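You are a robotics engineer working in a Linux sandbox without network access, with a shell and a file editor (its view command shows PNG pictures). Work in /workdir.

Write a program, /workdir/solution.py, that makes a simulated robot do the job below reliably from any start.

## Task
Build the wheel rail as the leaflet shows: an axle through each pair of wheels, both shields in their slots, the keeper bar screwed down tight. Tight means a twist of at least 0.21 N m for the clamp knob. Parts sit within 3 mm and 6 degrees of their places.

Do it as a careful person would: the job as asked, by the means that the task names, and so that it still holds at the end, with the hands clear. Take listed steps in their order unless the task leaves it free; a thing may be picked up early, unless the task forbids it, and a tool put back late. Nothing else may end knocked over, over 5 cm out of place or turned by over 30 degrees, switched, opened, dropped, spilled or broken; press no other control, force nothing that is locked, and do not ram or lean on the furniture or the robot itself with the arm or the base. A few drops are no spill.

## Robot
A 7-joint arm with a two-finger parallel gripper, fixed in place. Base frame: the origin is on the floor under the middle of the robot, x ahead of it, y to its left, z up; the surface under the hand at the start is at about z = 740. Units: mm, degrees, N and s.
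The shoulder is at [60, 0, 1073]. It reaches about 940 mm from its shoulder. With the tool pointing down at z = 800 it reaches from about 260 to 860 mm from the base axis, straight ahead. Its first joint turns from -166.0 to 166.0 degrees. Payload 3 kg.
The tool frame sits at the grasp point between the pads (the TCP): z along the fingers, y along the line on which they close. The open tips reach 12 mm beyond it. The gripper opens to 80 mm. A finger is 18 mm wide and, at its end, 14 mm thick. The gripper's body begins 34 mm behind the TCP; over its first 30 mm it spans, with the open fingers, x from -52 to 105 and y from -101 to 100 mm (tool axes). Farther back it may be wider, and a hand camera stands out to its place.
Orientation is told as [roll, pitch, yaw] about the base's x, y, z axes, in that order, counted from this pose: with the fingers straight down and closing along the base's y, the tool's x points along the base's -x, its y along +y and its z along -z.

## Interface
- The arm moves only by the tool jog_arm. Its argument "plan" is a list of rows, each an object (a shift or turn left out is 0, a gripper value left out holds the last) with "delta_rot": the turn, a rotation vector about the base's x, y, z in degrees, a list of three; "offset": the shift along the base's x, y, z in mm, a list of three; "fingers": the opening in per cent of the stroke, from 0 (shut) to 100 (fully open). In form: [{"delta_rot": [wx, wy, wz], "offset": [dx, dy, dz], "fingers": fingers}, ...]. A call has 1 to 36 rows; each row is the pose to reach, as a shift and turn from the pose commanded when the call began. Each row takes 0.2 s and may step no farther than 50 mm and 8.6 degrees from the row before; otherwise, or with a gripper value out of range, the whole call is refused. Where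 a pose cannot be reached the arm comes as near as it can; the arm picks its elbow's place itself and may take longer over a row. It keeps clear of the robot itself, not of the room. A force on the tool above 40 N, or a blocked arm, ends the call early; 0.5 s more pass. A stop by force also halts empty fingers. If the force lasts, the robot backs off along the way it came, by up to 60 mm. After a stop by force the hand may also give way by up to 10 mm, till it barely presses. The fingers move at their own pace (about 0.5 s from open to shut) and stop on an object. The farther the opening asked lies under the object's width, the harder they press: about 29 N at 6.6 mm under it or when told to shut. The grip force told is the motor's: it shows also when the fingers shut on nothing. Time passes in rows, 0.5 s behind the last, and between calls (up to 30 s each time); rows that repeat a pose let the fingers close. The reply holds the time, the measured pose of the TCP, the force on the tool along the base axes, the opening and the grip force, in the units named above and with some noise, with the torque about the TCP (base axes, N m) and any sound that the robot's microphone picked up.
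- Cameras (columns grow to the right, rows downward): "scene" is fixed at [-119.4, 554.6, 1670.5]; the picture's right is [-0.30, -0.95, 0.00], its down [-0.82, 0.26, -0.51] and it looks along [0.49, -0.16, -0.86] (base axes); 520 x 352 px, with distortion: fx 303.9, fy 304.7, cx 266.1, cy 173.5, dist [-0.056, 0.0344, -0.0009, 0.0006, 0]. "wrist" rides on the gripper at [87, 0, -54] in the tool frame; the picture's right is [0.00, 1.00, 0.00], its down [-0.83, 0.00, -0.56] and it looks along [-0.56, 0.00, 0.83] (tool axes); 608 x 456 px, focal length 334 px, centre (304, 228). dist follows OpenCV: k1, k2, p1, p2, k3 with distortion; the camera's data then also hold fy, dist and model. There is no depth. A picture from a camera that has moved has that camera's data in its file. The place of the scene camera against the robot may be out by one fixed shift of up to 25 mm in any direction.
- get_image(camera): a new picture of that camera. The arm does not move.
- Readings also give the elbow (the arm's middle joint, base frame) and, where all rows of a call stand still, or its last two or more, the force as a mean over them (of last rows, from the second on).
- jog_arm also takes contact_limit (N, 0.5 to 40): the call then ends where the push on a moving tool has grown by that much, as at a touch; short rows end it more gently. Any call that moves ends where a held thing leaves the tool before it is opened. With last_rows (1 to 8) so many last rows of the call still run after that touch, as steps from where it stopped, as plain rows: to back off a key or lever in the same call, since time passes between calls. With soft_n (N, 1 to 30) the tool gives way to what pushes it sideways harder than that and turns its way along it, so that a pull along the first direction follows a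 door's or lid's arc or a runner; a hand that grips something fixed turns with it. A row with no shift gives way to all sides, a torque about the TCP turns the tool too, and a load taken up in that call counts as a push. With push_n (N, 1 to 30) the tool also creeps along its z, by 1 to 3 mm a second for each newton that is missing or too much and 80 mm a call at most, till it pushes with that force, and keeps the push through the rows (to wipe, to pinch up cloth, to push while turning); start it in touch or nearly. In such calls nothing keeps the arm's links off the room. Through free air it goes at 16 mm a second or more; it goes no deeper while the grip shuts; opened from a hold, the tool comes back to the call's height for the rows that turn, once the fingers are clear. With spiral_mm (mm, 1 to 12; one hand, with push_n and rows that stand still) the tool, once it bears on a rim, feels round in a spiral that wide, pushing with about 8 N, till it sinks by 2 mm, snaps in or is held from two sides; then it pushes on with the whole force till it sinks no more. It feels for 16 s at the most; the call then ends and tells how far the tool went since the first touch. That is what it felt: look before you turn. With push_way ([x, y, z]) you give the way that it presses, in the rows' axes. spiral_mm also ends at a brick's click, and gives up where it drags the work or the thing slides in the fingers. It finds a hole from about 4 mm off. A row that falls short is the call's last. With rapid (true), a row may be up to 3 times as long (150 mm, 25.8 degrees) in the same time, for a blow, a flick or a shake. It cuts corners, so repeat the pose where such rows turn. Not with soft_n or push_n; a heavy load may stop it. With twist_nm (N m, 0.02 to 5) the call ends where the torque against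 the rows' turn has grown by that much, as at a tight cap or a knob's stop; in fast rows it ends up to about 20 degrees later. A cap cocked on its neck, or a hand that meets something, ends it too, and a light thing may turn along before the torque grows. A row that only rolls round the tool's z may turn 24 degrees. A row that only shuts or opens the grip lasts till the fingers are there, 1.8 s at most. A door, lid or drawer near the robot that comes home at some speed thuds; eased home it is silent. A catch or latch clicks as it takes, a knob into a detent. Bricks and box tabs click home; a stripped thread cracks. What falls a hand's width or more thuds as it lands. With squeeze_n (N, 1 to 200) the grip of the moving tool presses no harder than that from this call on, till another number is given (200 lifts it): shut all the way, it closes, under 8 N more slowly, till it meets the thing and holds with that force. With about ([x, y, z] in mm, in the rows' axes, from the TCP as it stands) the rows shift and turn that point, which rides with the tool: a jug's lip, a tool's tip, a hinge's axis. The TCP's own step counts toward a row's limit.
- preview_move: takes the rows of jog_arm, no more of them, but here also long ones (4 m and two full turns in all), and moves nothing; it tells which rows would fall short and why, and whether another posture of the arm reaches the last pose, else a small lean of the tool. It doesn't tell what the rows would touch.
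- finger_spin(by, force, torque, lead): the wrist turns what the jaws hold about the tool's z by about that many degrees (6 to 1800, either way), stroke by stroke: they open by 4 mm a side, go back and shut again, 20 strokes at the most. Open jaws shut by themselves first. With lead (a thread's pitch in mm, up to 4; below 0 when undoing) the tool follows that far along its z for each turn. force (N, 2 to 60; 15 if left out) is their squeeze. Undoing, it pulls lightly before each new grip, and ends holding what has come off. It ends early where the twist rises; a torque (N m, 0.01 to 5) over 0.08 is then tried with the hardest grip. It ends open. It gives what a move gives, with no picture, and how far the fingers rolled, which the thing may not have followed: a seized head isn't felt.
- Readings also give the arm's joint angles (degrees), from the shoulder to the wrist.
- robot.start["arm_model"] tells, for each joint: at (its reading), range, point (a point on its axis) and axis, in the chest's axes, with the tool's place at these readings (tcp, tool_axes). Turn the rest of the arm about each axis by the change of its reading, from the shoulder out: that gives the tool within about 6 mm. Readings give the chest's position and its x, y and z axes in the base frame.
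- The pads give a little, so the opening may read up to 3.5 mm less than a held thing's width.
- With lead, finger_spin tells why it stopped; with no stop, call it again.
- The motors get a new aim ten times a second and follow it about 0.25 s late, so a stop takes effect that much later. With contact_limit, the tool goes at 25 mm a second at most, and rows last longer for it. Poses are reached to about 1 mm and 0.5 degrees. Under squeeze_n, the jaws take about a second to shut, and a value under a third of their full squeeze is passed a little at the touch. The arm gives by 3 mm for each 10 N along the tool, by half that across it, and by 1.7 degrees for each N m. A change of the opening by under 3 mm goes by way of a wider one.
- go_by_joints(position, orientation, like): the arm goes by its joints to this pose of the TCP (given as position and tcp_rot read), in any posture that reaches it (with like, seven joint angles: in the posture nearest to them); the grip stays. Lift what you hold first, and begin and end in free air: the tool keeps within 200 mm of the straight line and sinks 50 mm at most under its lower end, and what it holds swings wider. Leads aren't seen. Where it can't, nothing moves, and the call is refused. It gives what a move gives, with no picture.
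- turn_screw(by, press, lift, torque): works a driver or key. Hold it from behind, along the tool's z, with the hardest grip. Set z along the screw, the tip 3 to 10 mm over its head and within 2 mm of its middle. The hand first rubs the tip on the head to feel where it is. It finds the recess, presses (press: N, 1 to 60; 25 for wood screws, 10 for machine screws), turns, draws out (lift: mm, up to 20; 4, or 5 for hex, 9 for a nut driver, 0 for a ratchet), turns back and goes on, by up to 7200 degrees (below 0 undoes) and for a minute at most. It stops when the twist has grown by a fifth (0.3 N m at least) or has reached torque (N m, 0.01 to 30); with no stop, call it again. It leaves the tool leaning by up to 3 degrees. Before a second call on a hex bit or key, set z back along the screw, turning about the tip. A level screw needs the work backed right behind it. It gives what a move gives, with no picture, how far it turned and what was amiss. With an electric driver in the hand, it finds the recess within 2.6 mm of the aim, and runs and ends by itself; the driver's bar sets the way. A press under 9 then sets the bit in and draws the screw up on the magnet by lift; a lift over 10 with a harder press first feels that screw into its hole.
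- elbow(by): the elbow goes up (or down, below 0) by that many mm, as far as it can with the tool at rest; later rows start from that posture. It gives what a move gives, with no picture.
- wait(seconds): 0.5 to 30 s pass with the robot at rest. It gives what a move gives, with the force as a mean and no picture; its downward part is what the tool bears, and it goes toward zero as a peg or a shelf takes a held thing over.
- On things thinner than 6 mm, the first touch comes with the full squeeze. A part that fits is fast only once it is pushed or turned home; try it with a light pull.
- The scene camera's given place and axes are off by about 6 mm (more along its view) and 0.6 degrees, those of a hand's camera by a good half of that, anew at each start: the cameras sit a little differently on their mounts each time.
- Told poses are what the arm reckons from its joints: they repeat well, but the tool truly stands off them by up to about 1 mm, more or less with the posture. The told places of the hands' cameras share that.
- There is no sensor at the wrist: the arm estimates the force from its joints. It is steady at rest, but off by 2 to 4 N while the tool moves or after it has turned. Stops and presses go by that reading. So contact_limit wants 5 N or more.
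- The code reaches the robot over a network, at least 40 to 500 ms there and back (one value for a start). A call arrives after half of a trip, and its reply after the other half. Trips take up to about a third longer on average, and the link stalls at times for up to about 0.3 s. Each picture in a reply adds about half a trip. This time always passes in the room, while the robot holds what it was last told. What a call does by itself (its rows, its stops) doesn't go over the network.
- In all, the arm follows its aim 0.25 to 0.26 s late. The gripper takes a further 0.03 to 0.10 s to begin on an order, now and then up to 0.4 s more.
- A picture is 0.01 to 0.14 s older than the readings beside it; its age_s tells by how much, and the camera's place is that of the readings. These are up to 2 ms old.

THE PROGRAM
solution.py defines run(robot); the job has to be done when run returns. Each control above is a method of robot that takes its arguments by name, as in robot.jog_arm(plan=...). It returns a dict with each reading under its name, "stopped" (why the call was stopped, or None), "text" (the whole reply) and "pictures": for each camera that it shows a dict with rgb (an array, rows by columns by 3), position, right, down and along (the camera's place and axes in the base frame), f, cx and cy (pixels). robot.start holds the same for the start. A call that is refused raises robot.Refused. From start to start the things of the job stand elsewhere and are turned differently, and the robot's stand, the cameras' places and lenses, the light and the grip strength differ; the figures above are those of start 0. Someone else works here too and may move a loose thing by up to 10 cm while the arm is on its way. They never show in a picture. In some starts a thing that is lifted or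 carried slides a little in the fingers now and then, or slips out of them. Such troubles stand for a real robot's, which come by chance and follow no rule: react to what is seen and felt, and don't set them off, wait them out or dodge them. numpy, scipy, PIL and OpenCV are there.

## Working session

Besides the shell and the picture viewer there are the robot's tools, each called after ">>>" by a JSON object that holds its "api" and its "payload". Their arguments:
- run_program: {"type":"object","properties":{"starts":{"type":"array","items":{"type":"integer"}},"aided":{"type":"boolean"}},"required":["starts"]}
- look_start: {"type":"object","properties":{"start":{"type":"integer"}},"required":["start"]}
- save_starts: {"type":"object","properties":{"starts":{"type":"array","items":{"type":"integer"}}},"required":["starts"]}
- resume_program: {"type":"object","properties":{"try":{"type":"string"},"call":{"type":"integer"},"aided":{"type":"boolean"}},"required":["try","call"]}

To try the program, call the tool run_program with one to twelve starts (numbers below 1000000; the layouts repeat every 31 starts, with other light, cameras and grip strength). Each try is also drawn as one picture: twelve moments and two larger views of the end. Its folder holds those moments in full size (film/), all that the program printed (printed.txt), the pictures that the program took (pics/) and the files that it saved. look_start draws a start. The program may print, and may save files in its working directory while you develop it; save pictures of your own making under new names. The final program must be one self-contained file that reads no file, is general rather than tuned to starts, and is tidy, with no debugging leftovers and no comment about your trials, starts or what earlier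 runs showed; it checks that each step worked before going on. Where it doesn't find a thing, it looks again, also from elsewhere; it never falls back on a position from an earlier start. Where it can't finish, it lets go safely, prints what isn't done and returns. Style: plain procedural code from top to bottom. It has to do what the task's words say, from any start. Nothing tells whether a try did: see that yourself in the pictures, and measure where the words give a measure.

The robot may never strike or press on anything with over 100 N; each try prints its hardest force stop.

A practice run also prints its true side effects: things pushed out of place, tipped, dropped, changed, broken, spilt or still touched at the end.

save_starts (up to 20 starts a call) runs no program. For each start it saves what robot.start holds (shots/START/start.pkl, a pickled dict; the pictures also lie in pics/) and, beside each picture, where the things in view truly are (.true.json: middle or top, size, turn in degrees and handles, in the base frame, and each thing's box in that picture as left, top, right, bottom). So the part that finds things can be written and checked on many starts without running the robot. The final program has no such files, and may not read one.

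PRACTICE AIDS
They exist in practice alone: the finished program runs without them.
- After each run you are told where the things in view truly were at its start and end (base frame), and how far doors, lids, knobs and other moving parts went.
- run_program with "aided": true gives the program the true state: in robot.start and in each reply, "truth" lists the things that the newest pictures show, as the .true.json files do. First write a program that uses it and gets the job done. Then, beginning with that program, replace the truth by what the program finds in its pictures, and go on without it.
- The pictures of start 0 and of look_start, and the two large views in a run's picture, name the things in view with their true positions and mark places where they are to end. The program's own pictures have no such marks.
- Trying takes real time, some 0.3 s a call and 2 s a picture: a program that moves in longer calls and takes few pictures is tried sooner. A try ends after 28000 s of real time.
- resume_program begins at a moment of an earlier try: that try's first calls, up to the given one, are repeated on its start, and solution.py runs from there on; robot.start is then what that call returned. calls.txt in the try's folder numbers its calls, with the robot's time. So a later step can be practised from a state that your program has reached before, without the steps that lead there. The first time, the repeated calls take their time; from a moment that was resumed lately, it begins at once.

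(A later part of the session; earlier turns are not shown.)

View /workdir/view/a.png

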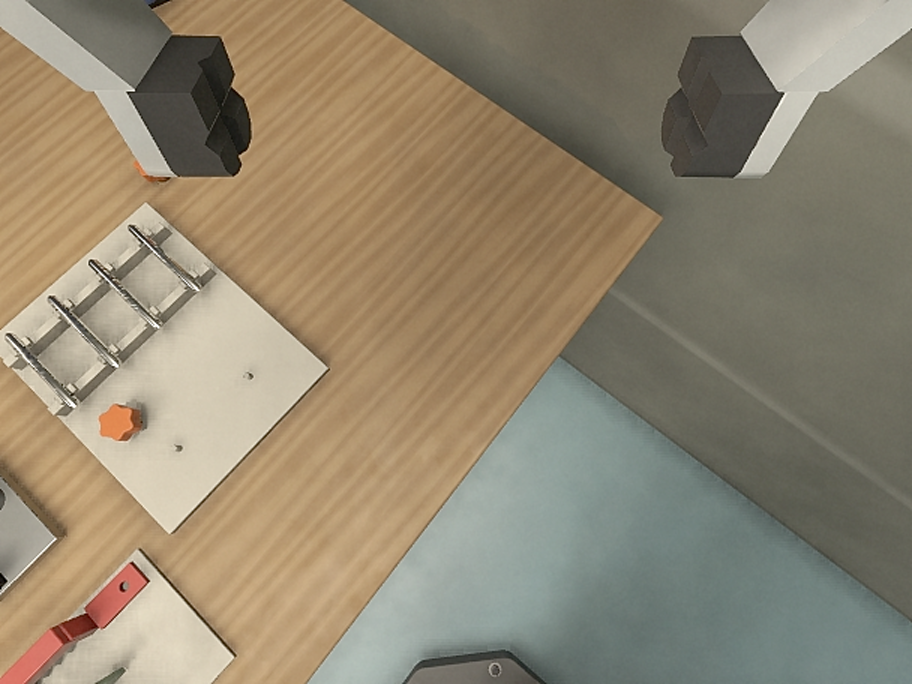

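```bash
cd /workdir && wc -l src/*.py && cat src/a_shapes.py src/b_vision.py
```

```text
  224 src/a_shapes.py
  299 src/b_vision.py
  216 src/c_motion.py
  155 src/d_find.py
  430 src/e_work.py
   29 src/z_dev.py
 1353 total
"""Builds the wheel rail: wheels, axles, shields, keeper bar and clamp knobs, in that order.

Every thing is a set of convex solids. They serve to measure it by its edges in the wrist
camera's pictures, to tell what hides what, and to keep the hand clear of it.
Units are mm, degrees and N; poses are 4 x 4 matrices.
"""
from itertools import product

import cv2
import numpy as np
from numpy.linalg import inv, norm
from scipy.ndimage import maximum_filter1d
from scipy.spatial import ConvexHull
from scipy.spatial.transform import Rotation

BENCH_Z = 740.0
SIDES = (-1, 1)
UP = np.array([0.0, 0.0, 1.0])


# ---------------------------------------------------------------- poses

def pose(x=0.0, y=0.0, z=0.0, yaw=0.0, pitch=0.0, roll=0.0):
    m = np.eye(4)
    m[:3, :3] = Rotation.from_euler('xyz', [roll, pitch, yaw], degrees=True).as_matrix()
    m[:3, 3] = x, y, z
    return m


def turn(vector):
    return Rotation.from_rotvec(vector, degrees=True).as_matrix()


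def turn_between(a, b):
    """The rotation vector that takes pose a to pose b."""
    return Rotation.from_matrix(b[:3, :3] @ a[:3, :3].T).as_rotvec(degrees=True)


def moved(m, shift, rotation=(0, 0, 0)):
    """The pose shifted, and turned about its own origin."""
    out = m.copy()
    out[:3, :3] = turn(rotation) @ m[:3, :3]
    out[:3, 3] += shift
    return out


def apply(m, points):
    return np.asarray(points, float) @ m[:3, :3].T + m[:3, 3]


def heading(vector):
    return np.degrees(np.arctan2(vector[1], vector[0]))


def wrap(angle, period=360):
    return (angle + period / 2) % period - period / 2


# ---------------------------------------------------------------- shapes

def grid(xs, ys, zs):
    """All combinations of the coordinates; two of each give a box."""
    return np.array(list(product(*map(np.atleast_1d, (xs, ys, zs)))), float)


def both(value):
    return -value, value


def lathe(axis, profile, centre=(0, 0, 0), count=24):
    """Rings about a coordinate axis, one for each (place on the axis, radius)."""
    a = np.arange(count) * 2 * np.pi / count
    rings = np.vstack([np.c_[np.full(count, h), r * np.cos(a), r * np.sin(a)] for h, r in profile])
    return np.roll(rings, axis, axis=1) + centre


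def border(xs, ys, z, step=45):
    """Points along the sides of a level rectangle."""
    along = [np.linspace(a, b, int((b - a) / step) + 2) for a, b in (xs, ys)]
    return np.vstack([grid(along[0], ys, z), grid(xs, along[1][1:-1], z)])


def depth_outside(shape, points):
    """How far each point lies outside the shape (below 0: inside)."""
    sides = points @ shape['planes'][:, :3].T + shape['planes'][:, 3]
    return np.maximum.reduceat(sides, shape['firsts'], axis=1).min(axis=1)


def make_shape(solids, marks=(), step=1.5):
    """Face planes and edge points of convex solids; marks are (colour, points) to know it by."""
    planes, edges = [], []
    for corners in solids:
        hull = ConvexHull(corners)
        planes.append(np.unique(hull.equations.round(5), axis=0))
        for face, k in product(range(len(hull.simplices)), range(3)):
            other = hull.neighbors[face, k]
            left, right = hull.equations[[face, other], :3]
            if other > face and left @ right < 0.9999:
                a, b = corners[hull.simplices[face, [k - 1, k - 2]]]
                length = norm(b - a)
                count = max(1, int(length / step))
                points = a + np.outer((np.arange(count) + 0.5) / count, b - a)
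                edges.append(np.c_[points, np.tile(np.r_[(b - a) / length, left, right], (count, 1))])
    corners = np.vstack(solids)
    shape = {'planes': np.vstack(planes), 'firsts': np.cumsum([0] + [len(p) for p in planes[:-1]]),
             'low': corners.min(axis=0), 'high': corners.max(axis=0), 'marks': marks}
    edges = np.vstack(edges).reshape(-1, 4, 3)
    point, _, left, right = edges.transpose(1, 0, 2)
    in_the_open = np.minimum(depth_outside(shape, point + 0.1 * left), depth_outside(shape, point + 0.1 * right))
    on_a_flat = depth_outside(shape, point + 0.3 * (left + right)) > 0
    shape['edges'] = edges[(in_the_open > 0) | ~on_a_flat & (depth_outside(shape, point) > -0.05)]
    return shape


def board_marks(xs, ys, z):
    inner, outer = np.array([8, -8]), np.array([-10, 10])
    return [('grey', border(xs + inner, ys + inner, z)), ('wood', border(xs + outer, ys + outer, z))]


STATIONS = (-96, -32, 32, 96)
STUD_X = 178


def frame_shape():
    solids = [grid(both(195), both(61.5), (0, 12))]
    ends = [(-134, -134)] + [(x + s * 4.2, x + s * 5.3) for x in STATIONS for s in SIDES] + [(134, 134)]
    for ys in (both(8.9), (30.7, 38.4), (-38.4, -30.7)):
        solids.append(grid(both(134), ys, (12, 40.4)))
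        for (low_a, top_a), (low_b, top_b) in zip(ends[::2], ends[1::2]):
            solids.append(np.vstack([grid((low_a, low_b), ys, 40.4), grid((top_a, top_b), ys, 49)]))
    post = (((134, 143.2), (42.8, 47.9)), ((134, 143.2), (53.25, 58.4)), ((143.2, 150.8), (42.8, 58.4)))
    solids += [grid(xs, ys, (12, 40.4)) * mirror for xs, ys in post for mirror in grid(SIDES, SIDES, 1)]
    for x in both(STUD_X):
        solids += [lathe(2, ((12, 11), (28.7, 11)), (x, 0, 0)), lathe(2, ((28.7, 2.9), (44.5, 2.9)), (x, 0, 0))]
    posts = grid((-147, -142, -137, 137, 142, 147), (-55, -46, 46, 55), 36)
    return make_shape(solids, board_marks(both(195), both(61.5), 12.1) + [('black', posts)])


def wheel_shape():
    rim = np.array([(4.9, 26.8), (6.2, 27.8), (7.5, 27.9), (8.8, 27.5), (9.7, 26.8), (10, 25.2)])
    solids = [lathe(1, rim * [s, 1], count=48) for s in SIDES] + [lathe(1, ((-4.9, 26.75), (4.9, 26.75)), count=48)]
    return make_shape(solids, [('yellow', lathe(1, ((-7.5, 28), (7.5, 28))))])


WHEEL_SLOTS = grid(both(44), (-93, -31, 31, 93), 39.3)


def wheel_tray_shape():
    solids = [grid(both(85), both(120), (0, 8))]
    for slot, s in product(WHEEL_SLOTS * [1, 1, 0], SIDES):
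        solids.append(grid(both(15), (10.7 * s, 14.7 * s), (8, 20)) + slot)
        solids.append(np.vstack([grid((3 * s, 21 * s), both(10), 8), grid(21 * s, both(10), 18.5)]) + slot)
    return make_shape(solids, board_marks(both(85), both(120), 8.1))


AXLE_SLOTS = grid((-66, -22, 22, 66), 0, 26.3)


def axle_shape():
    return make_shape([lathe(0, ((-46, 2.2), (-42, 4), (42, 4), (46, 2.2)))],
                      [('busy', grid((-40, -20, 0, 20, 40), 0, 4.1))], step=0.8)


def axle_board_shape():
    solids = [grid(both(90), (-170, 70), (0, 8.3))] + [grid(both(85), (26 * s, 34 * s), (8.3, 22.4)) for s in SIDES]
    for x, mirror in product(AXLE_SLOTS[:, 0], grid(SIDES, SIDES, 1)):
        solids.append(grid((4.5, 8.3), (26, 34), (22.4, 27)) * mirror + [x, 0, 0])
    return make_shape(solids, board_marks(both(90), (-170, 70), 8.4) + [
        ('plain', grid((-65, 0, 65), (-145, -80), 8.4))])


SHIELD_SLOTS = grid(0, both(21), 28.3)


def shield_shape():
    along = np.linspace(-136, 136, 18)
    faces = np.vstack([grid(along, 0, 23.1), grid(along, both(2.1), (0, 15))])
    return make_shape([grid(both(141.7), both(1.9), both(23))], [('green', faces)])


def shield_tray_shape():
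    solids = [grid(both(200), (-35, 81), (0, 5.2))]
    for y, mirror in product(SHIELD_SLOTS[:, 1], grid(SIDES, SIDES, 1)):
        solids.append(grid((90, 109.5), (2.6, 9.6), (5.2, 21.2)) * mirror + [0, y, 0])
    return make_shape(solids, board_marks(both(200), (-35, 81), 5.3))


def keeper_shape():
    solids = [grid(both(144), both(7.7), (21.8, 37.7))]
    for s in SIDES:
        solids += [grid((136 * s, 146.5 * s), both(7.7), (0, 30)), grid((146.5 * s, 192 * s), both(10.9), (0, 4.5)),
                   lathe(2, ((3, 3.7), (4.65, 3.7)), (STUD_X * s, 0, 0))]
    top = np.vstack([grid(np.linspace(-140, 140, 15), both(3), 37.8), grid((-187, -163, 163, 187), both(6), 4.6)])
    return make_shape(solids, [('red', top)])


def knob_shape():
    outline = ((14.6, 0.4), (13.9, 1.9), (11.2, 4.6))
    lobe = np.vstack([grid(x, both(y), (10.4, 23.1)) for x, y in outline])
    solids = [apply(pose(yaw=yaw), lobe) for yaw in range(0, 360, 60)]
    solids += [lathe(2, ((10.4, 12.1), (23.1, 12.1))), lathe(2, ((0, 7.8), (10.4, 7.8)))]
    return make_shape(solids, [('orange', lathe(2, ((23.2, 4), (23.2, 9)), count=6))], step=0.8)


def leaflet_shape():
    """The leaflet on its stand, from the middle of its lower edge."""
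    along = np.linspace(-208, 208, 12)
    return make_shape([np.vstack([grid(both(216), 0, (0, 4)), grid(both(216), 180, (0, 272))])], [
        ('grey', grid(along, 8, 16)), ('grey', grid(along, 56, 88)),
        ('wood', grid(along, -8, 0)), ('wood', grid(both(226), (0, 10, 20), 0))], step=4)


SHAPES = {
    'frame': frame_shape(), 'wheel': wheel_shape(), 'wheel tray': wheel_tray_shape(), 'axle': axle_shape(),
    'axle board': axle_board_shape(), 'shield': shield_shape(), 'shield tray': shield_tray_shape(),
    'keeper': keeper_shape(), 'knob': knob_shape(), 'leaflet': leaflet_shape(),
    'finger': make_shape([grid(both(9), (0, 14), (-8, 11.7)),
                          np.vstack([grid(both(9), (0, 14.5), -8), grid(both(10.5), (0, 26), (-26, -34))])], step=3),
    'open pads': make_shape([grid(both(8.8), ys, (-6.2, 8.75)) * [1, s, 1]
                             for ys in ((40.1, 49.3), (49.32, 54.2)) for s in SIDES]),
    'hand': make_shape([grid((-52, 105), both(101), (-100, -34)), lathe(2, ((-290, 60), (-100, 60)), count=8)],
                       step=8),
}


# ---------------------------------------------------------------- what is known

STATE = {}
THINGS = []
TOOL = {'id': -1, 'kind': 'tool', 'pose': np.eye(4), 'on': None, 'lost': False}


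def add_thing(kind, place, on=None):
    """Notes a thing; with `on`, its pose counts from that thing and rides with it."""
    THINGS.append({'id': len(THINGS), 'kind': kind, 'pose': place, 'on': on, 'lost': on is None,
                   'placed': False, 'least share': 0.3})
    return THINGS[-1]


def where(thing):
    return where(thing['on']) @ thing['pose'] if thing['on'] else thing['pose']


def set_place(thing, place, on):
    thing['on'], thing['pose'] = on, inv(where(on)) @ place if on else place


def things(*kinds):
    return [thing for thing in THINGS if thing['kind'] in kinds]


def the(kind):
    return things(kind)[0]


def known(thing):
    return not thing['lost'] and (thing['on'] is None or known(thing['on']))


def bodies(among=THINGS, without=()):
    return [(SHAPES[t['kind']], where(t)) for t in among if t not in without and known(t)]


def finger_bodies(tool, opening):
    return [(SHAPES['finger'], tool @ pose(yaw=yaw) @ pose(y=opening / 2)) for yaw in (0, 180)]


# ---------------------------------------------------------------- pictures

WOOD_CHROMA = np.array([0.18, -0.22])
EDGE_MIN = 3.5


def make_view(picture, tool, opening):
    rgb = picture['rgb'].astype(np.float32)
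    return {'rgb': rgb, 'tones': 16 * np.sqrt(cv2.GaussianBlur(rgb, (0, 0), 0.6) + 10), 'tool': tool,
            'fingers': finger_bodies(tool, opening), 'f': picture['f'],
            'centre': np.array([picture['cx'], picture['cy']]) - 0.5}


def camera(view):
    return view['tool'] @ STATE['mount']


def project(view, points):
    """Pixels of the points, and which of them lie in the picture."""
    local = apply(inv(camera(view)), points)
    pixels = view['centre'] + view['f'] * local[:, :2] / np.maximum(local[:, 2:], 1)
    size = view['rgb'].shape[1::-1]
    return pixels, (local[:, 2] > 10) & (pixels > 3).all(axis=1) & (pixels < np.subtract(size, 4)).all(axis=1)


def hidden(points, eye, obstacles, grown=-0.1):
    """Which points have an obstacle, grown by so much, between them and the eye."""
    out = np.zeros(len(points), bool)
    for shape, place in obstacles:
        to_local = inv(place)
        start, end = apply(to_local, points), apply(to_local, eye)
        ray = end - start + 1e-9
        a, b = (shape['low'] - grown - start) / ray, (shape['high'] + grown - start) / ray
        near = ~out & (np.minimum(a, b).max(axis=1).clip(0) < np.maximum(a, b).min(axis=1))
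        if near.any():
            normals, offsets = shape['planes'][:, :3], shape['planes'][:, 3] - grown
            at_start, at_end = start[near] @ normals.T + offsets, normals @ end + offsets
            crossing = at_start / (at_start - at_end + 1e-9)
            enter = np.where(at_start > 0, np.where(at_end > 0, 2, crossing), 0)
            leave = np.where((at_start <= 0) & (at_end > 0), crossing, 1)
            out[near] = (np.maximum.reduceat(enter, shape['firsts'], axis=1)
                         < np.minimum.reduceat(leave, shape['firsts'], axis=1)).any(axis=1)
    return out


def in_sight(view, points, obstacles):
    seen = project(view, points)[1]
    eye = camera(view)[:3, 3]
    seen[seen] = ~hidden(points[seen], eye, view['fingers'], 0.6)
    seen[seen] = ~hidden(points[seen], eye, obstacles)
    return seen


def chroma(view):
    """Log red and log blue against green, and log green."""
    logs = np.log(cv2.GaussianBlur(view['rgb'], (0, 0), 0.7) + 8)
    return np.dstack([logs[..., 0] - logs[..., 1], logs[..., 2] - logs[..., 1], logs[..., 1]])


def balance_colours(views):
    """Takes the bench's wood, the commonest warm colour, as the reference for all colours."""
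    pixels = np.vstack([chroma(view)[::4, ::4].reshape(-1, 3) for view in views])
    wood = np.median(pixels[pixels[:, 0] - pixels[:, 1] > 0.3], axis=0)
    for _ in range(3):
        wood = np.median(pixels[norm(pixels[:, :2] - wood[:2], axis=1) < 0.12], axis=0)
    STATE['cast'] = wood - np.r_[WOOD_CHROMA, 0]


def colours(view):
    if 'colours' not in view:
        red, blue, light = (chroma(view) - STATE['cast']).transpose(2, 0, 1)
        grey = np.hypot(red + 0.01, blue - 0.025) < 0.1
        contrast = cv2.morphologyEx(light, cv2.MORPH_GRADIENT, np.ones((7, 7)))
        view['colours'] = {
            'wood': np.hypot(red - WOOD_CHROMA[0], blue - WOOD_CHROMA[1]) < 0.11,
            'grey': grey & (light > -0.8), 'black': (light < -0.7) & (np.hypot(red, blue) < 0.2),
            'plain': grey & (contrast < 0.12), 'busy': grey & (contrast > 0.25),
            'yellow': (blue < -0.25) & (red < -0.25 * blue), 'green': (red < -0.065) & (blue < -0.3 * red),
            'orange': (red > 0.36) & (blue < -0.4 * red), 'red': (red > 0.3) & (blue > -0.3 * red)}
    return view['colours']


def coloured(view, colour, points):
    column, row = project(view, points)[0].round().astype(int).T
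    return colours(view)[colour][row, column]


def colour_share(thing, views):
    """The share of a thing's marks in sight that show its colour."""
    hits = []
    for view, (colour, marks) in product(views, SHAPES[thing['kind']]['marks']):
        points = apply(where(thing), marks)
        hits += list(coloured(view, colour, points[in_sight(view, points, bodies())]))
    return np.mean(hits) if len(hits) > 2 else 0.0


# ---------------------------------------------------------------- finding things roughly

CELL = 4
CELL_XS, CELL_YS = np.arange(-400, 1100, CELL), np.arange(-1000, 1050, CELL)


def uncovered(view, covers):
    """1 in the pixels that neither the fingers nor the covers take up, else 0."""
    free = np.ones(view['rgb'].shape[:2], np.float32)
    for shape, place in view['fingers'] + covers:
        points = apply(place, shape['edges'][:, 0])
        pixels, inside = project(view, points[apply(inv(camera(view)), points)[:, 2] > 10])
        if inside.any():
            outline = cv2.convexHull(pixels.astype(np.int32))
            cv2.fillConvexPoly(free, outline, 0)
            cv2.polylines(free, [outline], True, 0, 7)
    return free


def plan_map(views, frees, colour, z):
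    """Seen from above: how far the views agree that the colour lies at that height."""
    total, count = 0.03, 0.1
    cells = np.array([[0, CELL, CELL_XS[0]], [CELL, 0, CELL_YS[0]], [0, 0, z], [0, 0, 1]])
    for view, free in zip(views, frees):
        lens = np.array([[view['f'], 0, view['centre'][0]], [0, view['f'], view['centre'][1]], [0, 0, 1]])
        layers = cv2.warpPerspective(np.dstack([colours(view)[colour] * free, free]),
                                     lens @ inv(camera(view))[:3] @ cells, (len(CELL_YS), len(CELL_XS)),
                                     flags=cv2.INTER_LINEAR | cv2.WARP_INVERSE_MAP)
        total, count = total + layers[..., 0], count + layers[..., 1]
    return total / count


def likely_places(marks, views, covers, z, yaws, count=3):
    """The level poses at height z at which the views best show the marks, with their scores."""
    margin = 300 // CELL
    rows, columns = len(CELL_XS), len(CELL_YS)
    frees = [uncovered(view, covers) for view in views]
    maps = {(colour, h): np.pad((plan_map(views, frees, colour, z + h) * 100).astype(np.int16), margin)
            for colour, points in marks for h in set(points[:, 2])}
    best, best_yaw = np.zeros((rows, columns), np.int16), np.zeros((rows, columns))
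    for yaw in yaws:
        score = np.zeros_like(best)
        for colour, points in marks:
            cells = (apply(pose(yaw=yaw), points)[:, :2] / CELL).round().astype(int) + margin
            for (i, j), h in zip(cells, points[:, 2]):
                score += maps[colour, h][i:i + rows, j:j + columns]
        best_yaw[score > best] = yaw
        best = np.maximum(best, score)
    places = []
    for _ in range(count):
        i, j = np.unravel_index(best.argmax(), best.shape)
        score = best[i, j] / 100 / sum(len(points) for _, points in marks)
        places.append((score, pose(CELL_XS[i], CELL_YS[j], z, best_yaw[i, j])))
        cv2.circle(best, (int(j), int(i)), 24 // CELL, 0, -1)
    return places


# ---------------------------------------------------------------- measuring things by their edges

def visible_edges(thing, view):
    """Points on the edges and outlines that the view shows, with their pixels and normals."""
    place, edges = where(thing), SHAPES[thing['kind']]['edges']
    to_eye = apply(inv(place), camera(view)[:3, 3]) - edges[:, 0]
    left, right = ((edges[:, side] * to_eye).sum(axis=1) > 0 for side in (2, 3))
    sharp = (edges[:, 2] * edges[:, 3]).sum(axis=1) < 0.7
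    edges = edges[(left != right) | sharp & left]
    points = apply(place, edges[:, 0])
    pixels = project(view, points)[0]
    along = project(view, apply(place, edges[:, 0] + 0.1 * edges[:, 1]))[0] - pixels
    along /= norm(along, axis=1, keepdims=True) + 1e-12
    spacing = np.where(abs(along) > 0.7, 4, 2)
    keep = np.unique(np.c_[pixels // spacing, spacing], axis=0, return_index=True)[1]
    keep = keep[in_sight(view, points[keep], bodies())]
    return points[keep], pixels[keep], along[keep, ::-1] * [1, -1]


def edge_profiles(view, pixels, normals, reach):
    """The strength of edges across each pixel, in half pixels from -reach to reach."""
    steps = np.arange(-2 * reach - 1, 2 * reach + 2) / 2
    tones = 0
    for aside in (-1.5, 0, 1.5):
        at = (pixels + normals[:, ::-1] * [aside, -aside])[:, None] + normals[:, None] * steps[:, None]
        tones = tones + cv2.remap(view['tones'], at.astype(np.float32), None, cv2.INTER_CUBIC,
                                  borderMode=cv2.BORDER_REPLICATE) / 3
    return norm(tones[:, 2:] - tones[:, :-2], axis=2)


def nearest_edges(profiles):
    """For each profile: the offset in pixels of its clearest edge, and whether there is one."""
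    before, here, after = profiles[:, :-2], profiles[:, 1:-1], profiles[:, 2:]
    offsets = (np.arange(here.shape[1]) - here.shape[1] // 2) / 2
    peaks = (here >= before) & (here > after) & (here > EDGE_MIN)
    best = np.arange(len(here)), (peaks * np.sqrt(here) / (1 + (offsets / offsets[-1]) ** 2)).argmax(axis=1)
    curve = np.minimum(before[best] - 2 * here[best] + after[best], -1e-6)
    return offsets[best[1]] + 0.25 * (before[best] - after[best]) / curve * peaks[best], peaks[best]


def edge_evidence(thing, views, axes, reach):
    """Edge profiles, and how each edge shifts with the thing (6 columns) and with the camera (6 more)."""
    profiles, slopes = [np.zeros((0, 4 * reach + 1))], [np.zeros((0, 12))]
    for view in views:
        points, pixels, normals = visible_edges(thing, view)
        if len(points):
            eye = camera(view)
            local = apply(inv(eye), points)
            pull = np.c_[normals, -(normals * local[:, :2]).sum(axis=1) / local[:, 2]] * view['f'] / local[:, 2:]
            world = pull @ eye[:3, :3].T
            lever = np.radians(np.cross(points - where(thing)[:3, 3], world))
            in_tool = -world @ view['tool'][:3, :3]
            tool_lever = np.radians(np.cross(apply(inv(view['tool']), points), in_tool))
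            slopes.append(np.c_[world @ axes, lever @ axes, in_tool, tool_lever])
            profiles.append(edge_profiles(view, pixels, normals, reach))
    return np.vstack(profiles), np.vstack(slopes)


def best_guess(profiles, slopes, spread):
    """Tries many small changes of pose and returns the one that lays most edges on edges."""
    chance = np.random.default_rng(0)
    some = chance.permutation(len(slopes))[:400]
    strength, slopes = profiles[some] / (profiles[some] + 2 * EDGE_MIN), slopes[some]
    middle, best = strength.shape[1] // 2, np.zeros(len(spread))
    for scale in (1, 0.4, 0.15):
        width = 1 + 2 * int(0.25 * scale * np.median(norm(slopes * spread, axis=1)))
        blurred = cv2.blur(maximum_filter1d(strength, width, axis=1), (width, 1))
        tries = (best + chance.uniform(-scale, scale, (1500, len(spread))) * spread).clip(-spread, spread)
        tries[0] = best
        columns = (2 * tries @ slopes.T + middle).round().astype(int).clip(0, 2 * middle)
        scores = blurred[np.arange(len(slopes)), columns].mean(axis=1)
        best = tries[(scores - 0.004 * ((tries / spread) ** 2).sum(axis=1)).argmax()]
    return best


def fit(thing, views, spread, axes=np.eye(3), mount_spread=(1e-4,) * 6):
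    """Moves the thing, by about the spread at most (3 shifts, 3 turns), till its edges lie on those
    in the views, and with a mount spread the camera too. Returns the share of its edges found."""
    spread, total = np.r_[spread, mount_spread], np.zeros(12)
    share = 0.0
    for reach in (30, 4, 3, 2, 2):
        profiles, slopes = edge_evidence(thing, views, axes, reach)
        if len(slopes) < 12:
            return 0.0
        if reach > 4:
            change = best_guess(profiles, slopes, spread)
        else:
            offsets, found = nearest_edges(profiles)
            change, prior = np.zeros(12), (3 / spread) ** 2
            for _ in range(5):
                weighted = slopes.T * found / (1 + ((offsets - slopes @ change) * 4 / reach) ** 2)
                change = np.linalg.solve(weighted @ slopes + np.diag(prior), weighted @ offsets - prior * total)
            share = np.mean(found & (abs(offsets - slopes @ change) < 0.8))
        total += change
        set_place(thing, moved(where(thing), axes @ change[:3], axes @ change[3:6]), thing['on'])
        STATE['mount'] = moved(np.eye(4), change[6:9], change[9:]) @ STATE['mount']
    return share


def level(shift, yaw, height=0.01, tilt=0.001):
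    """The spread for a thing that stands on something level."""
    return shift, shift, height, tilt, tilt, yaw
```

```bash
cd /workdir && cat src/c_motion.py src/d_find.py
```

```text
# ---------------------------------------------------------------- where the hand can be

DOWN = np.diag([-1.0, 1.0, -1.0, 1.0])
SHOULDER = np.array([60.0, 0.0, 1073.0])
WRIST_RANGE = (-105, 195)
CARRY_Z = 882
BOARD_TOPS = {'frame': 12, 'wheel tray': 8, 'axle board': 8.3, 'shield tray': 5.2}


class Trouble(Exception):
    """A step did not go as it should."""


def tool_pose(radius, bearing, z, roll, lean_x, lean_y):
    """The tool's pose from its place, roll and lean, counted round the shoulder."""
    upright = pose(radius, 0, z, roll) @ DOWN
    return pose(*SHOULDER[:2], yaw=bearing) @ moved(upright, 0, (lean_x, lean_y, 0))


def tool_numbers(tool):
    """The reverse of tool_pose."""
    bearing = heading(tool[:3, 3] - SHOULDER)
    local = inv(pose(*SHOULDER[:2], yaw=bearing)) @ tool @ DOWN
    axis = np.cross(UP, local[:3, 2])
    lean = axis / (norm(axis) + 1e-12) * np.degrees(np.arctan2(norm(axis), local[2, 2]))
    middle = np.mean(WRIST_RANGE)
    roll = middle + wrap(heading(turn(-lean) @ local[:3, 0]) - middle)
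    return np.array([local[0, 3], bearing, local[2, 3], roll, lean[0], lean[1]])


def distance_out(place):
    return norm((place[:3, 3] - SHOULDER)[:2])


def within_reach(tool):
    last_joint = tool[:3, 3] - 207 * tool[:3, 2] - SHOULDER
    along = last_joint @ tool[:3, 2]
    stretch = np.hypot(along, norm(last_joint - along * tool[:3, 2]) - 88)
    return 218 < stretch < 710 and norm(last_joint[:2]) > 230 and WRIST_RANGE[0] < tool_numbers(tool)[3] < WRIST_RANGE[1]


def held():
    return [thing for thing in THINGS if thing['on'] is TOOL]


def too_near(body, other, margin):
    for (shape, place), (other_shape, other_place) in ((body, other), (other, body)):
        points = apply(inv(other_place) @ place, shape['edges'][:, 0])
        points = points[((points > other_shape['low'] - margin) & (points < other_shape['high'] + margin)).all(axis=1)]
        if len(points) and depth_outside(other_shape, points).min() < margin:
            return True
    return False


def bounds(body):
    shape, place = body
    corners = apply(place, grid(*zip(shape['low'], shape['high'])))
    return corners.min(axis=0), corners.max(axis=0)


def all_clear(movers, without, margin):
    """Whether the bodies keep the margin from all known things but those left out."""
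    boxes = [bounds(mover) for mover in movers]
    for body in bodies(without=without):
        low, high = bounds(body)
        for mover, (mover_low, mover_high) in zip(movers, boxes):
            if (mover_low < high + margin).all() and (low < mover_high + margin).all():
                if too_near(mover, body, margin):
                    return False
    return True


def floor_under(place):
    """The height of the bench, or of the board on it, under the place."""
    spot = np.array([[*place[:2, 3], STATE['bench'] + 1]])
    return STATE['bench'] + max([0] + [top for kind, top in BOARD_TOPS.items() if known(the(kind))
                                       and depth_outside(SHAPES[kind], apply(inv(where(the(kind))), spot)) < 0])


def hand_fits(tool, opening, without=(), margin=0.3):
    hand = finger_bodies(tool, opening) + [(SHAPES['hand'], tool)]
    lowest = min(apply(place, shape['edges'][:, 0])[:, 2].min() for shape, place in hand)
    return within_reach(tool) and lowest > STATE['bench'] and all_clear(hand, held() + list(without), margin)


# ---------------------------------------------------------------- moving

def note(reply):
    roll, pitch, yaw = reply['tcp_rot']
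    TOOL['pose'] = pose(*reply['position'], yaw, pitch, roll) @ DOWN
    STATE['reply'], STATE['opening'] = reply, reply['opening']


def follow(path, openings=None, **options):
    """Runs through the poses, one a row. Returns False where a touch that was asked for ends it."""
    openings = openings or [None] * len(path)
    for first in range(0, len(path), 36):
        rows = []
        for goal, opening in zip(path[first:first + 36], openings[first:]):
            rows.append({'offset': (goal - STATE['aim'])[:3, 3].tolist(),
                         'delta_rot': turn_between(STATE['aim'], goal).tolist()})
            if opening is not None:
                rows[-1]['fingers'] = min(100.0, opening / 0.8)
        note(STATE['robot'].jog_arm(plan=rows, **options))
        if 'left the tool' in (STATE['reply']['stopped'] or '') and not held():
            STATE['aim'] = TOOL['pose']
            return follow(path[first:], openings[first:], **options)
        stopped, reached = STATE['reply']['stopped'], TOOL['pose']
        miss, miss_turn = (reached - goal)[:3, 3], turn_between(goal, reached)
        trace(len(rows), options, miss, miss_turn)  #DEV
        astray = norm(miss) > 6 or norm(miss_turn) > 4
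        STATE['aim'] = reached if stopped or astray else moved(goal, 0.3 * miss, 0.3 * miss_turn)
        for part in held():
            if STATE['opening'] < part['width'] / 3:
                part['on'], part['pose'] = part['rest']
                raise Trouble(f"the {part['kind']} has slipped out of the fingers")
        if stopped and 'contact_limit' in options:
            return False
        if stopped or astray:
            raise Trouble(f"a move fell short ({stopped or 'out of reach'})")
    return True


def line(start, goal, step):
    shift, rotation = (goal - start)[:3, 3], turn_between(start, goal)
    count = int(max(norm(shift) / step, norm(rotation) / 7.5)) + 1
    return [moved(start, shift * k / count, rotation * k / count) for k in range(1, count + 1)]


def move(goal, step=30):
    follow(line(STATE['aim'], goal, step) + [goal])


def feel(goal, force=7, step=4):
    """Goes slowly to the goal. Returns False where the tool meets something first."""
    return follow(line(STATE['aim'], goal, step), contact_limit=force)


def set_fingers(opening):
    follow([STATE['aim']] * 2, [opening] * 2)


def raised(tool, z=CARRY_Z):
    return moved(tool, UP * max(0, z - tool[2, 3]))


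def straighten_arm():
    """Brings the elbow back over the arm where it has wandered aside."""
    if abs(STATE['reply']['joint angles'][2]) > 40:
        move(raised(STATE['aim'], 950))
        reply, (_, bearing, _, roll, _, _) = STATE['reply'], tool_numbers(TOOL['pose'])
        note(STATE['robot'].go_by_joints(position=reply['position'], orientation=reply['tcp_rot'],
                                         like=[bearing, 0, 0, 130, 0, 40, -roll]))
        STATE['aim'] = TOOL['pose']
        log('straightened', reply['joint angles'], STATE['reply']['joint angles'])  #DEV


def travel(goal, opening=None):
    """Goes up, round the shoulder and down to the goal, drawing in to pass what stands in the way."""
    if not held() and STATE['reply']['grip_force'] > 5 and STATE['opening'] > 2:
        set_fingers(STATE['opening'] + 6)
    straighten_arm()
    start, end = raised(STATE['aim']), raised(goal)
    a, b = tool_numbers(start), tool_numbers(end)
    for drawn_in in (0, 60, 130, 220):
        count = 1
        while True:
            way = [tool_pose(*(a + (b - a) * t - [drawn_in * np.sin(np.pi * t), 0, 0, 0, 0, 0]))
                   for t in np.linspace(0, 1, count + 1)]
            longest = max(max(norm((q - p)[:3, 3]) / 45, norm(turn_between(p, q)) / 8) for p, q in zip(way, way[1:]))
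            if longest < 1 and count >= max(abs(b - a)[3] / 16, drawn_in / 20):
                break
            count = int(count * max(longest, 1)) + 1
        if all(hand_fits(step, 80, margin=10) for step in way[2:-2]):
            break
    path = line(STATE['aim'], start, 30) + way[1:] + line(end, goal, 30) + [goal]
    rising = len(line(STATE['aim'], start, 30))
    follow(path, [None] * rising + [opening] * (len(path) - rising))


def approach(goal, opening):
    """Goes straight to a goal close by, else from above."""
    if norm((goal - STATE['aim'])[:3, 3]) < 45 and STATE['reply']['grip_force'] < 5:
        move(goal)
    else:
        travel(moved(goal, UP * 22), opening)
        if not feel(goal, 9):
            raise Trouble('the fingers met something on the way down')


def snap():
    picture = STATE['robot'].get_image(camera='wrist')['pictures']['wrist']
    tool = TOOL['pose'].copy()
    tool[:3, :3] = camera_axes(picture) @ STATE['told mount'][:3, :3].T
    keep(tool)  #DEV
    return make_view(picture, tool, STATE['opening'])


def camera_axes(picture):
    return Rotation.from_matrix(np.array([picture['right'], picture['down'], picture['along']]).T).as_matrix()


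def look_down_on(thing, height=255):
    """A picture from straight above, with the thing's length across it."""
    place = where(thing)
    bearing = heading(place[:3, 3] - SHOULDER)
    across = wrap(heading(place[:3, 0]) + 90 - bearing, 180) if thing['kind'] in ('frame', 'shield', 'keeper') else 0
    for pitch, back in ((26, 0), (15, 50), (0, 120), (-15, 200)):
        eye = pose(*place[:2, 3], STATE['bench'] + height, bearing) @ pose(x=-back, yaw=across, pitch=pitch) @ DOWN
        tool = eye @ pose(*-STATE['mount'][:3, 3])
        if hand_fits(tool, 80, margin=8):
            travel(tool, 80)
            return snap()
    raise Trouble(f"the {thing['kind']} is out of reach")


# ---------------------------------------------------------------- finding everything

SURVEYS = (((450, 0), (630, -42), (630, -14), (630, 14), (630, 42)),
           ((660, 60), (660, 28), (560, 0), (660, -28), (660, -60), (450, -40), (450, 40)))
OUT_OF_SIGHT = pose(z=5000)
YAW_SPANS = {'frame': 180, 'wheel tray': 180, 'axle board': 360, 'shield tray': 360, 'leaflet': 180,
             'keeper': 180, 'knob': 1, 'wheel': 180, 'axle': 180, 'shield': 180}
RACKS = {'wheel': ('wheel tray', [pose(*slot) for slot in WHEEL_SLOTS]),
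         'axle': ('axle board', [pose(*slot, yaw=90) for slot in AXLE_SLOTS]),
         'shield': ('shield tray', [pose(*slot) for slot in SHIELD_SLOTS])}


def begin(robot):
    THINGS.clear()
    note(robot.start)
    wrist, scene = (robot.start['pictures'][name] for name in ('wrist', 'scene'))
    eye = pose(*wrist['position'])
    eye[:3, :3] = camera_axes(wrist)
    mount = inv(TOOL['pose']) @ eye
    spot = np.add(scene['position'], np.multiply(scene['along'], (BENCH_Z - scene['position'][2]) / scene['along'][2]))
    STATE.update({'robot': robot, 'aim': TOOL['pose'], 'told mount': mount, 'mount': mount,
                  'bench': BENCH_Z, 'bearing': heading(spot - SHOULDER)})


def survey(stops):
    views = []
    for radius, bearing in stops:
        travel(tool_pose(radius, STATE['bearing'] + bearing, 1100, 0, 0, 20), 80)
        views.append(snap())
    return views


def marks_of(thing):
    """The thing's own marks, and some on top of each part that it bears."""
    marks = list(SHAPES[thing['kind']]['marks'])
    for part in THINGS:
        if part['on'] is thing and not part['lost']:
            for colour, points in SHAPES[part['kind']]['marks']:
                top = points[points[:, 2] > points[:, 2].max() - 2]
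                marks.append((colour, apply(part['pose'], top[::len(top) // 10 + 1]) - 3 * UP))
    return [(colour, np.c_[points[:, :2], 4 * np.round(points[:, 2] / 4)]) for colour, points in marks]


def locate(thing, views):
    """Looks for a lost thing in the views, where it was last seen and wherever its colours show."""
    kind = thing['kind']
    alike = tuple(BOARD_TOPS) if kind == 'leaflet' else ('leaflet', kind)
    yaws = STATE['bearing'] - 180 + np.arange(0, YAW_SPANS[kind], 3)
    height = -SHAPES[kind]['low'][2]
    guesses, fits = [(thing['on'], thing['pose'])], []
    for score, place in likely_places(marks_of(thing), views, bodies(things(*alike)), STATE['bench'] + height, yaws):
        if score > 0.5:
            if kind in GRIPS:
                place[2, 3] = floor_under(place) + height
            guesses.append((None, place))
    thing['lost'] = False
    for thing['on'], thing['pose'] in guesses:
        share = fit(thing, views, level(8, 30 if kind == 'knob' else 4))
        colour = colour_share(thing, views)
        if share > 0.3 and colour > 0.5:
            fits.append((share + colour + 0.3 * bool(thing['on']), thing['on'], thing['pose']))
        log('locate', kind, share, colour, where(thing))  #DEV
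    thing.update({'lost': not fits, 'least share': 0.3})
    _, thing['on'], thing['pose'] = max(fits, key=lambda result: result[0], default=(0, *guesses[0]))


def find(needed, views=()):
    """Finds lost things, looking from more and more places till the needed ones are known."""
    views = list(views)
    for stops in SURVEYS[bool(views):] + ((),):
        for thing in THINGS:
            if thing['lost'] and views:
                locate(thing, views)
        missing = [thing['kind'] for thing in needed if not known(thing)]
        if not missing:
            return views
        for thing in THINGS:
            thing['lost'] |= thing['on'] is None and not views
        views += survey(stops)
    raise Trouble(f'the {missing[0]} is nowhere to be seen')


def place_camera(views):
    """Measures the camera's place on the hand by the open fingers' pads, which are dark in all views."""
    views = [dict(view, tool=np.eye(4), fingers=[]) for view in views]
    brightest = np.max([view['rgb'].mean(axis=2) for view in views], axis=0)
    dark = cv2.morphologyEx(np.uint8(brightest < 0.45 * np.median(brightest)), cv2.MORPH_OPEN, np.ones((7, 7)))
    _, _, stats, blobs = cv2.connectedComponentsWithStats(dark)
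    blobs = blobs[1:][stats[1:, cv2.CC_STAT_AREA] > 1500]
    if len(blobs) < 2:
        raise Trouble('the camera does not show the fingers')
    middles = grid(2.8, both(43.6), -0.4)
    rows, sides = [], []
    for local, pixel in zip(apply(inv(STATE['mount']), middles), project(views[0], middles)[0]):
        slope = (blobs[norm(blobs - pixel, axis=1).argmin()] - views[0]['centre']) / views[0]['f']
        rows += list(np.c_[np.eye(2), -slope])
        sides += list(local[:2] - slope * local[2])
    STATE['mount'] = STATE['mount'] @ pose(*np.linalg.lstsq(rows, sides, rcond=None)[0])
    log('blobs', inv(STATE['told mount']) @ STATE['mount'])  #DEV
    for spread in (1.5, 0.8):
        pads = {'kind': 'open pads', 'pose': np.eye(4), 'on': None}
        share = fit(pads, views, np.array([0.5, 0.5, 1, 0.001, 0.001, 0.4]) * spread, STATE['mount'][:3, :3])
        STATE['mount'] = inv(pads['pose']) @ STATE['mount']
        log('pads', share, inv(STATE['told mount']) @ STATE['mount'])  #DEV


def aim_camera():
    """Measures the frame from several sides, and with it how the camera is turned on the hand."""
    frame = the('frame')
    views = [look_down_on(frame, 275)]
    fit(frame, views, level(8, 2))
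    for x, y, z, yaw, pitch in ((-70, -20, 135, 25, 0), (90, -30, 120, 90, -15), (60, 0, 135, 180, 0)):
        tool = where(frame) @ pose(x, y, z, yaw, pitch) @ DOWN
        if hand_fits(tool, 80, margin=5):
            travel(tool)
            views.append(snap())
    for scale in (1, 0.4):
        share = fit(frame, views, level(3 * scale, scale, 2 * scale, 0.03),
                    mount_spread=np.array([0.2, 0.2, 0.2, 1, 1, 1]) * scale)
        log('calibrate', share, where(frame), inv(STATE['told mount']) @ STATE['mount'])  #DEV
    if share < 0.35:
        raise Trouble('the frame does not show where it was seen')
    STATE['bench'] = where(frame)[2, 3]


def find_everything():
    for kind in ('frame', 'wheel tray', 'axle board', 'shield tray', 'leaflet', 'keeper', 'knob', 'knob'):
        add_thing(kind, OUT_OF_SIGHT)
    for kind, (rack, slots) in RACKS.items():
        for slot in slots:
            add_thing(kind, slot, the(rack))
    views = survey(SURVEYS[0])
    balance_colours(views)
    place_camera(views)
    views = find(things(*BOARD_TOPS), views)
    aim_camera()
    for thing in THINGS:
        if known(thing) and not thing['on'] and thing['kind'] != 'frame':
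            thing['pose'][2, 3] += STATE['bench'] - BENCH_Z
            loose = thing['kind'] in GRIPS
            share = fit(thing, views, level(8, 30 if thing['kind'] == 'knob' else 2, 7 if loose else 0.01))
            log(thing['kind'], share, where(thing))  #DEV


def measure(thing, views, spread):
    """Measures the thing anew; where it doesn't show, it counts as lost."""
    before = where(thing)
    share = fit(thing, views, spread, before[:3, :3])
    log('measure', thing['kind'], share, colour_share(thing, views), inv(before) @ where(thing))  #DEV
    if share < thing['least share'] or colour_share(thing, views) < 0.3:
        set_place(thing, before, thing['on'])
        thing['lost'] = True
        raise Trouble(f"the {thing['kind']} is not where it should be")
    thing['least share'] = np.clip(0.7 * share, 0.3, 0.55) if thing['kind'] in BOARD_TOPS else 0.3
```

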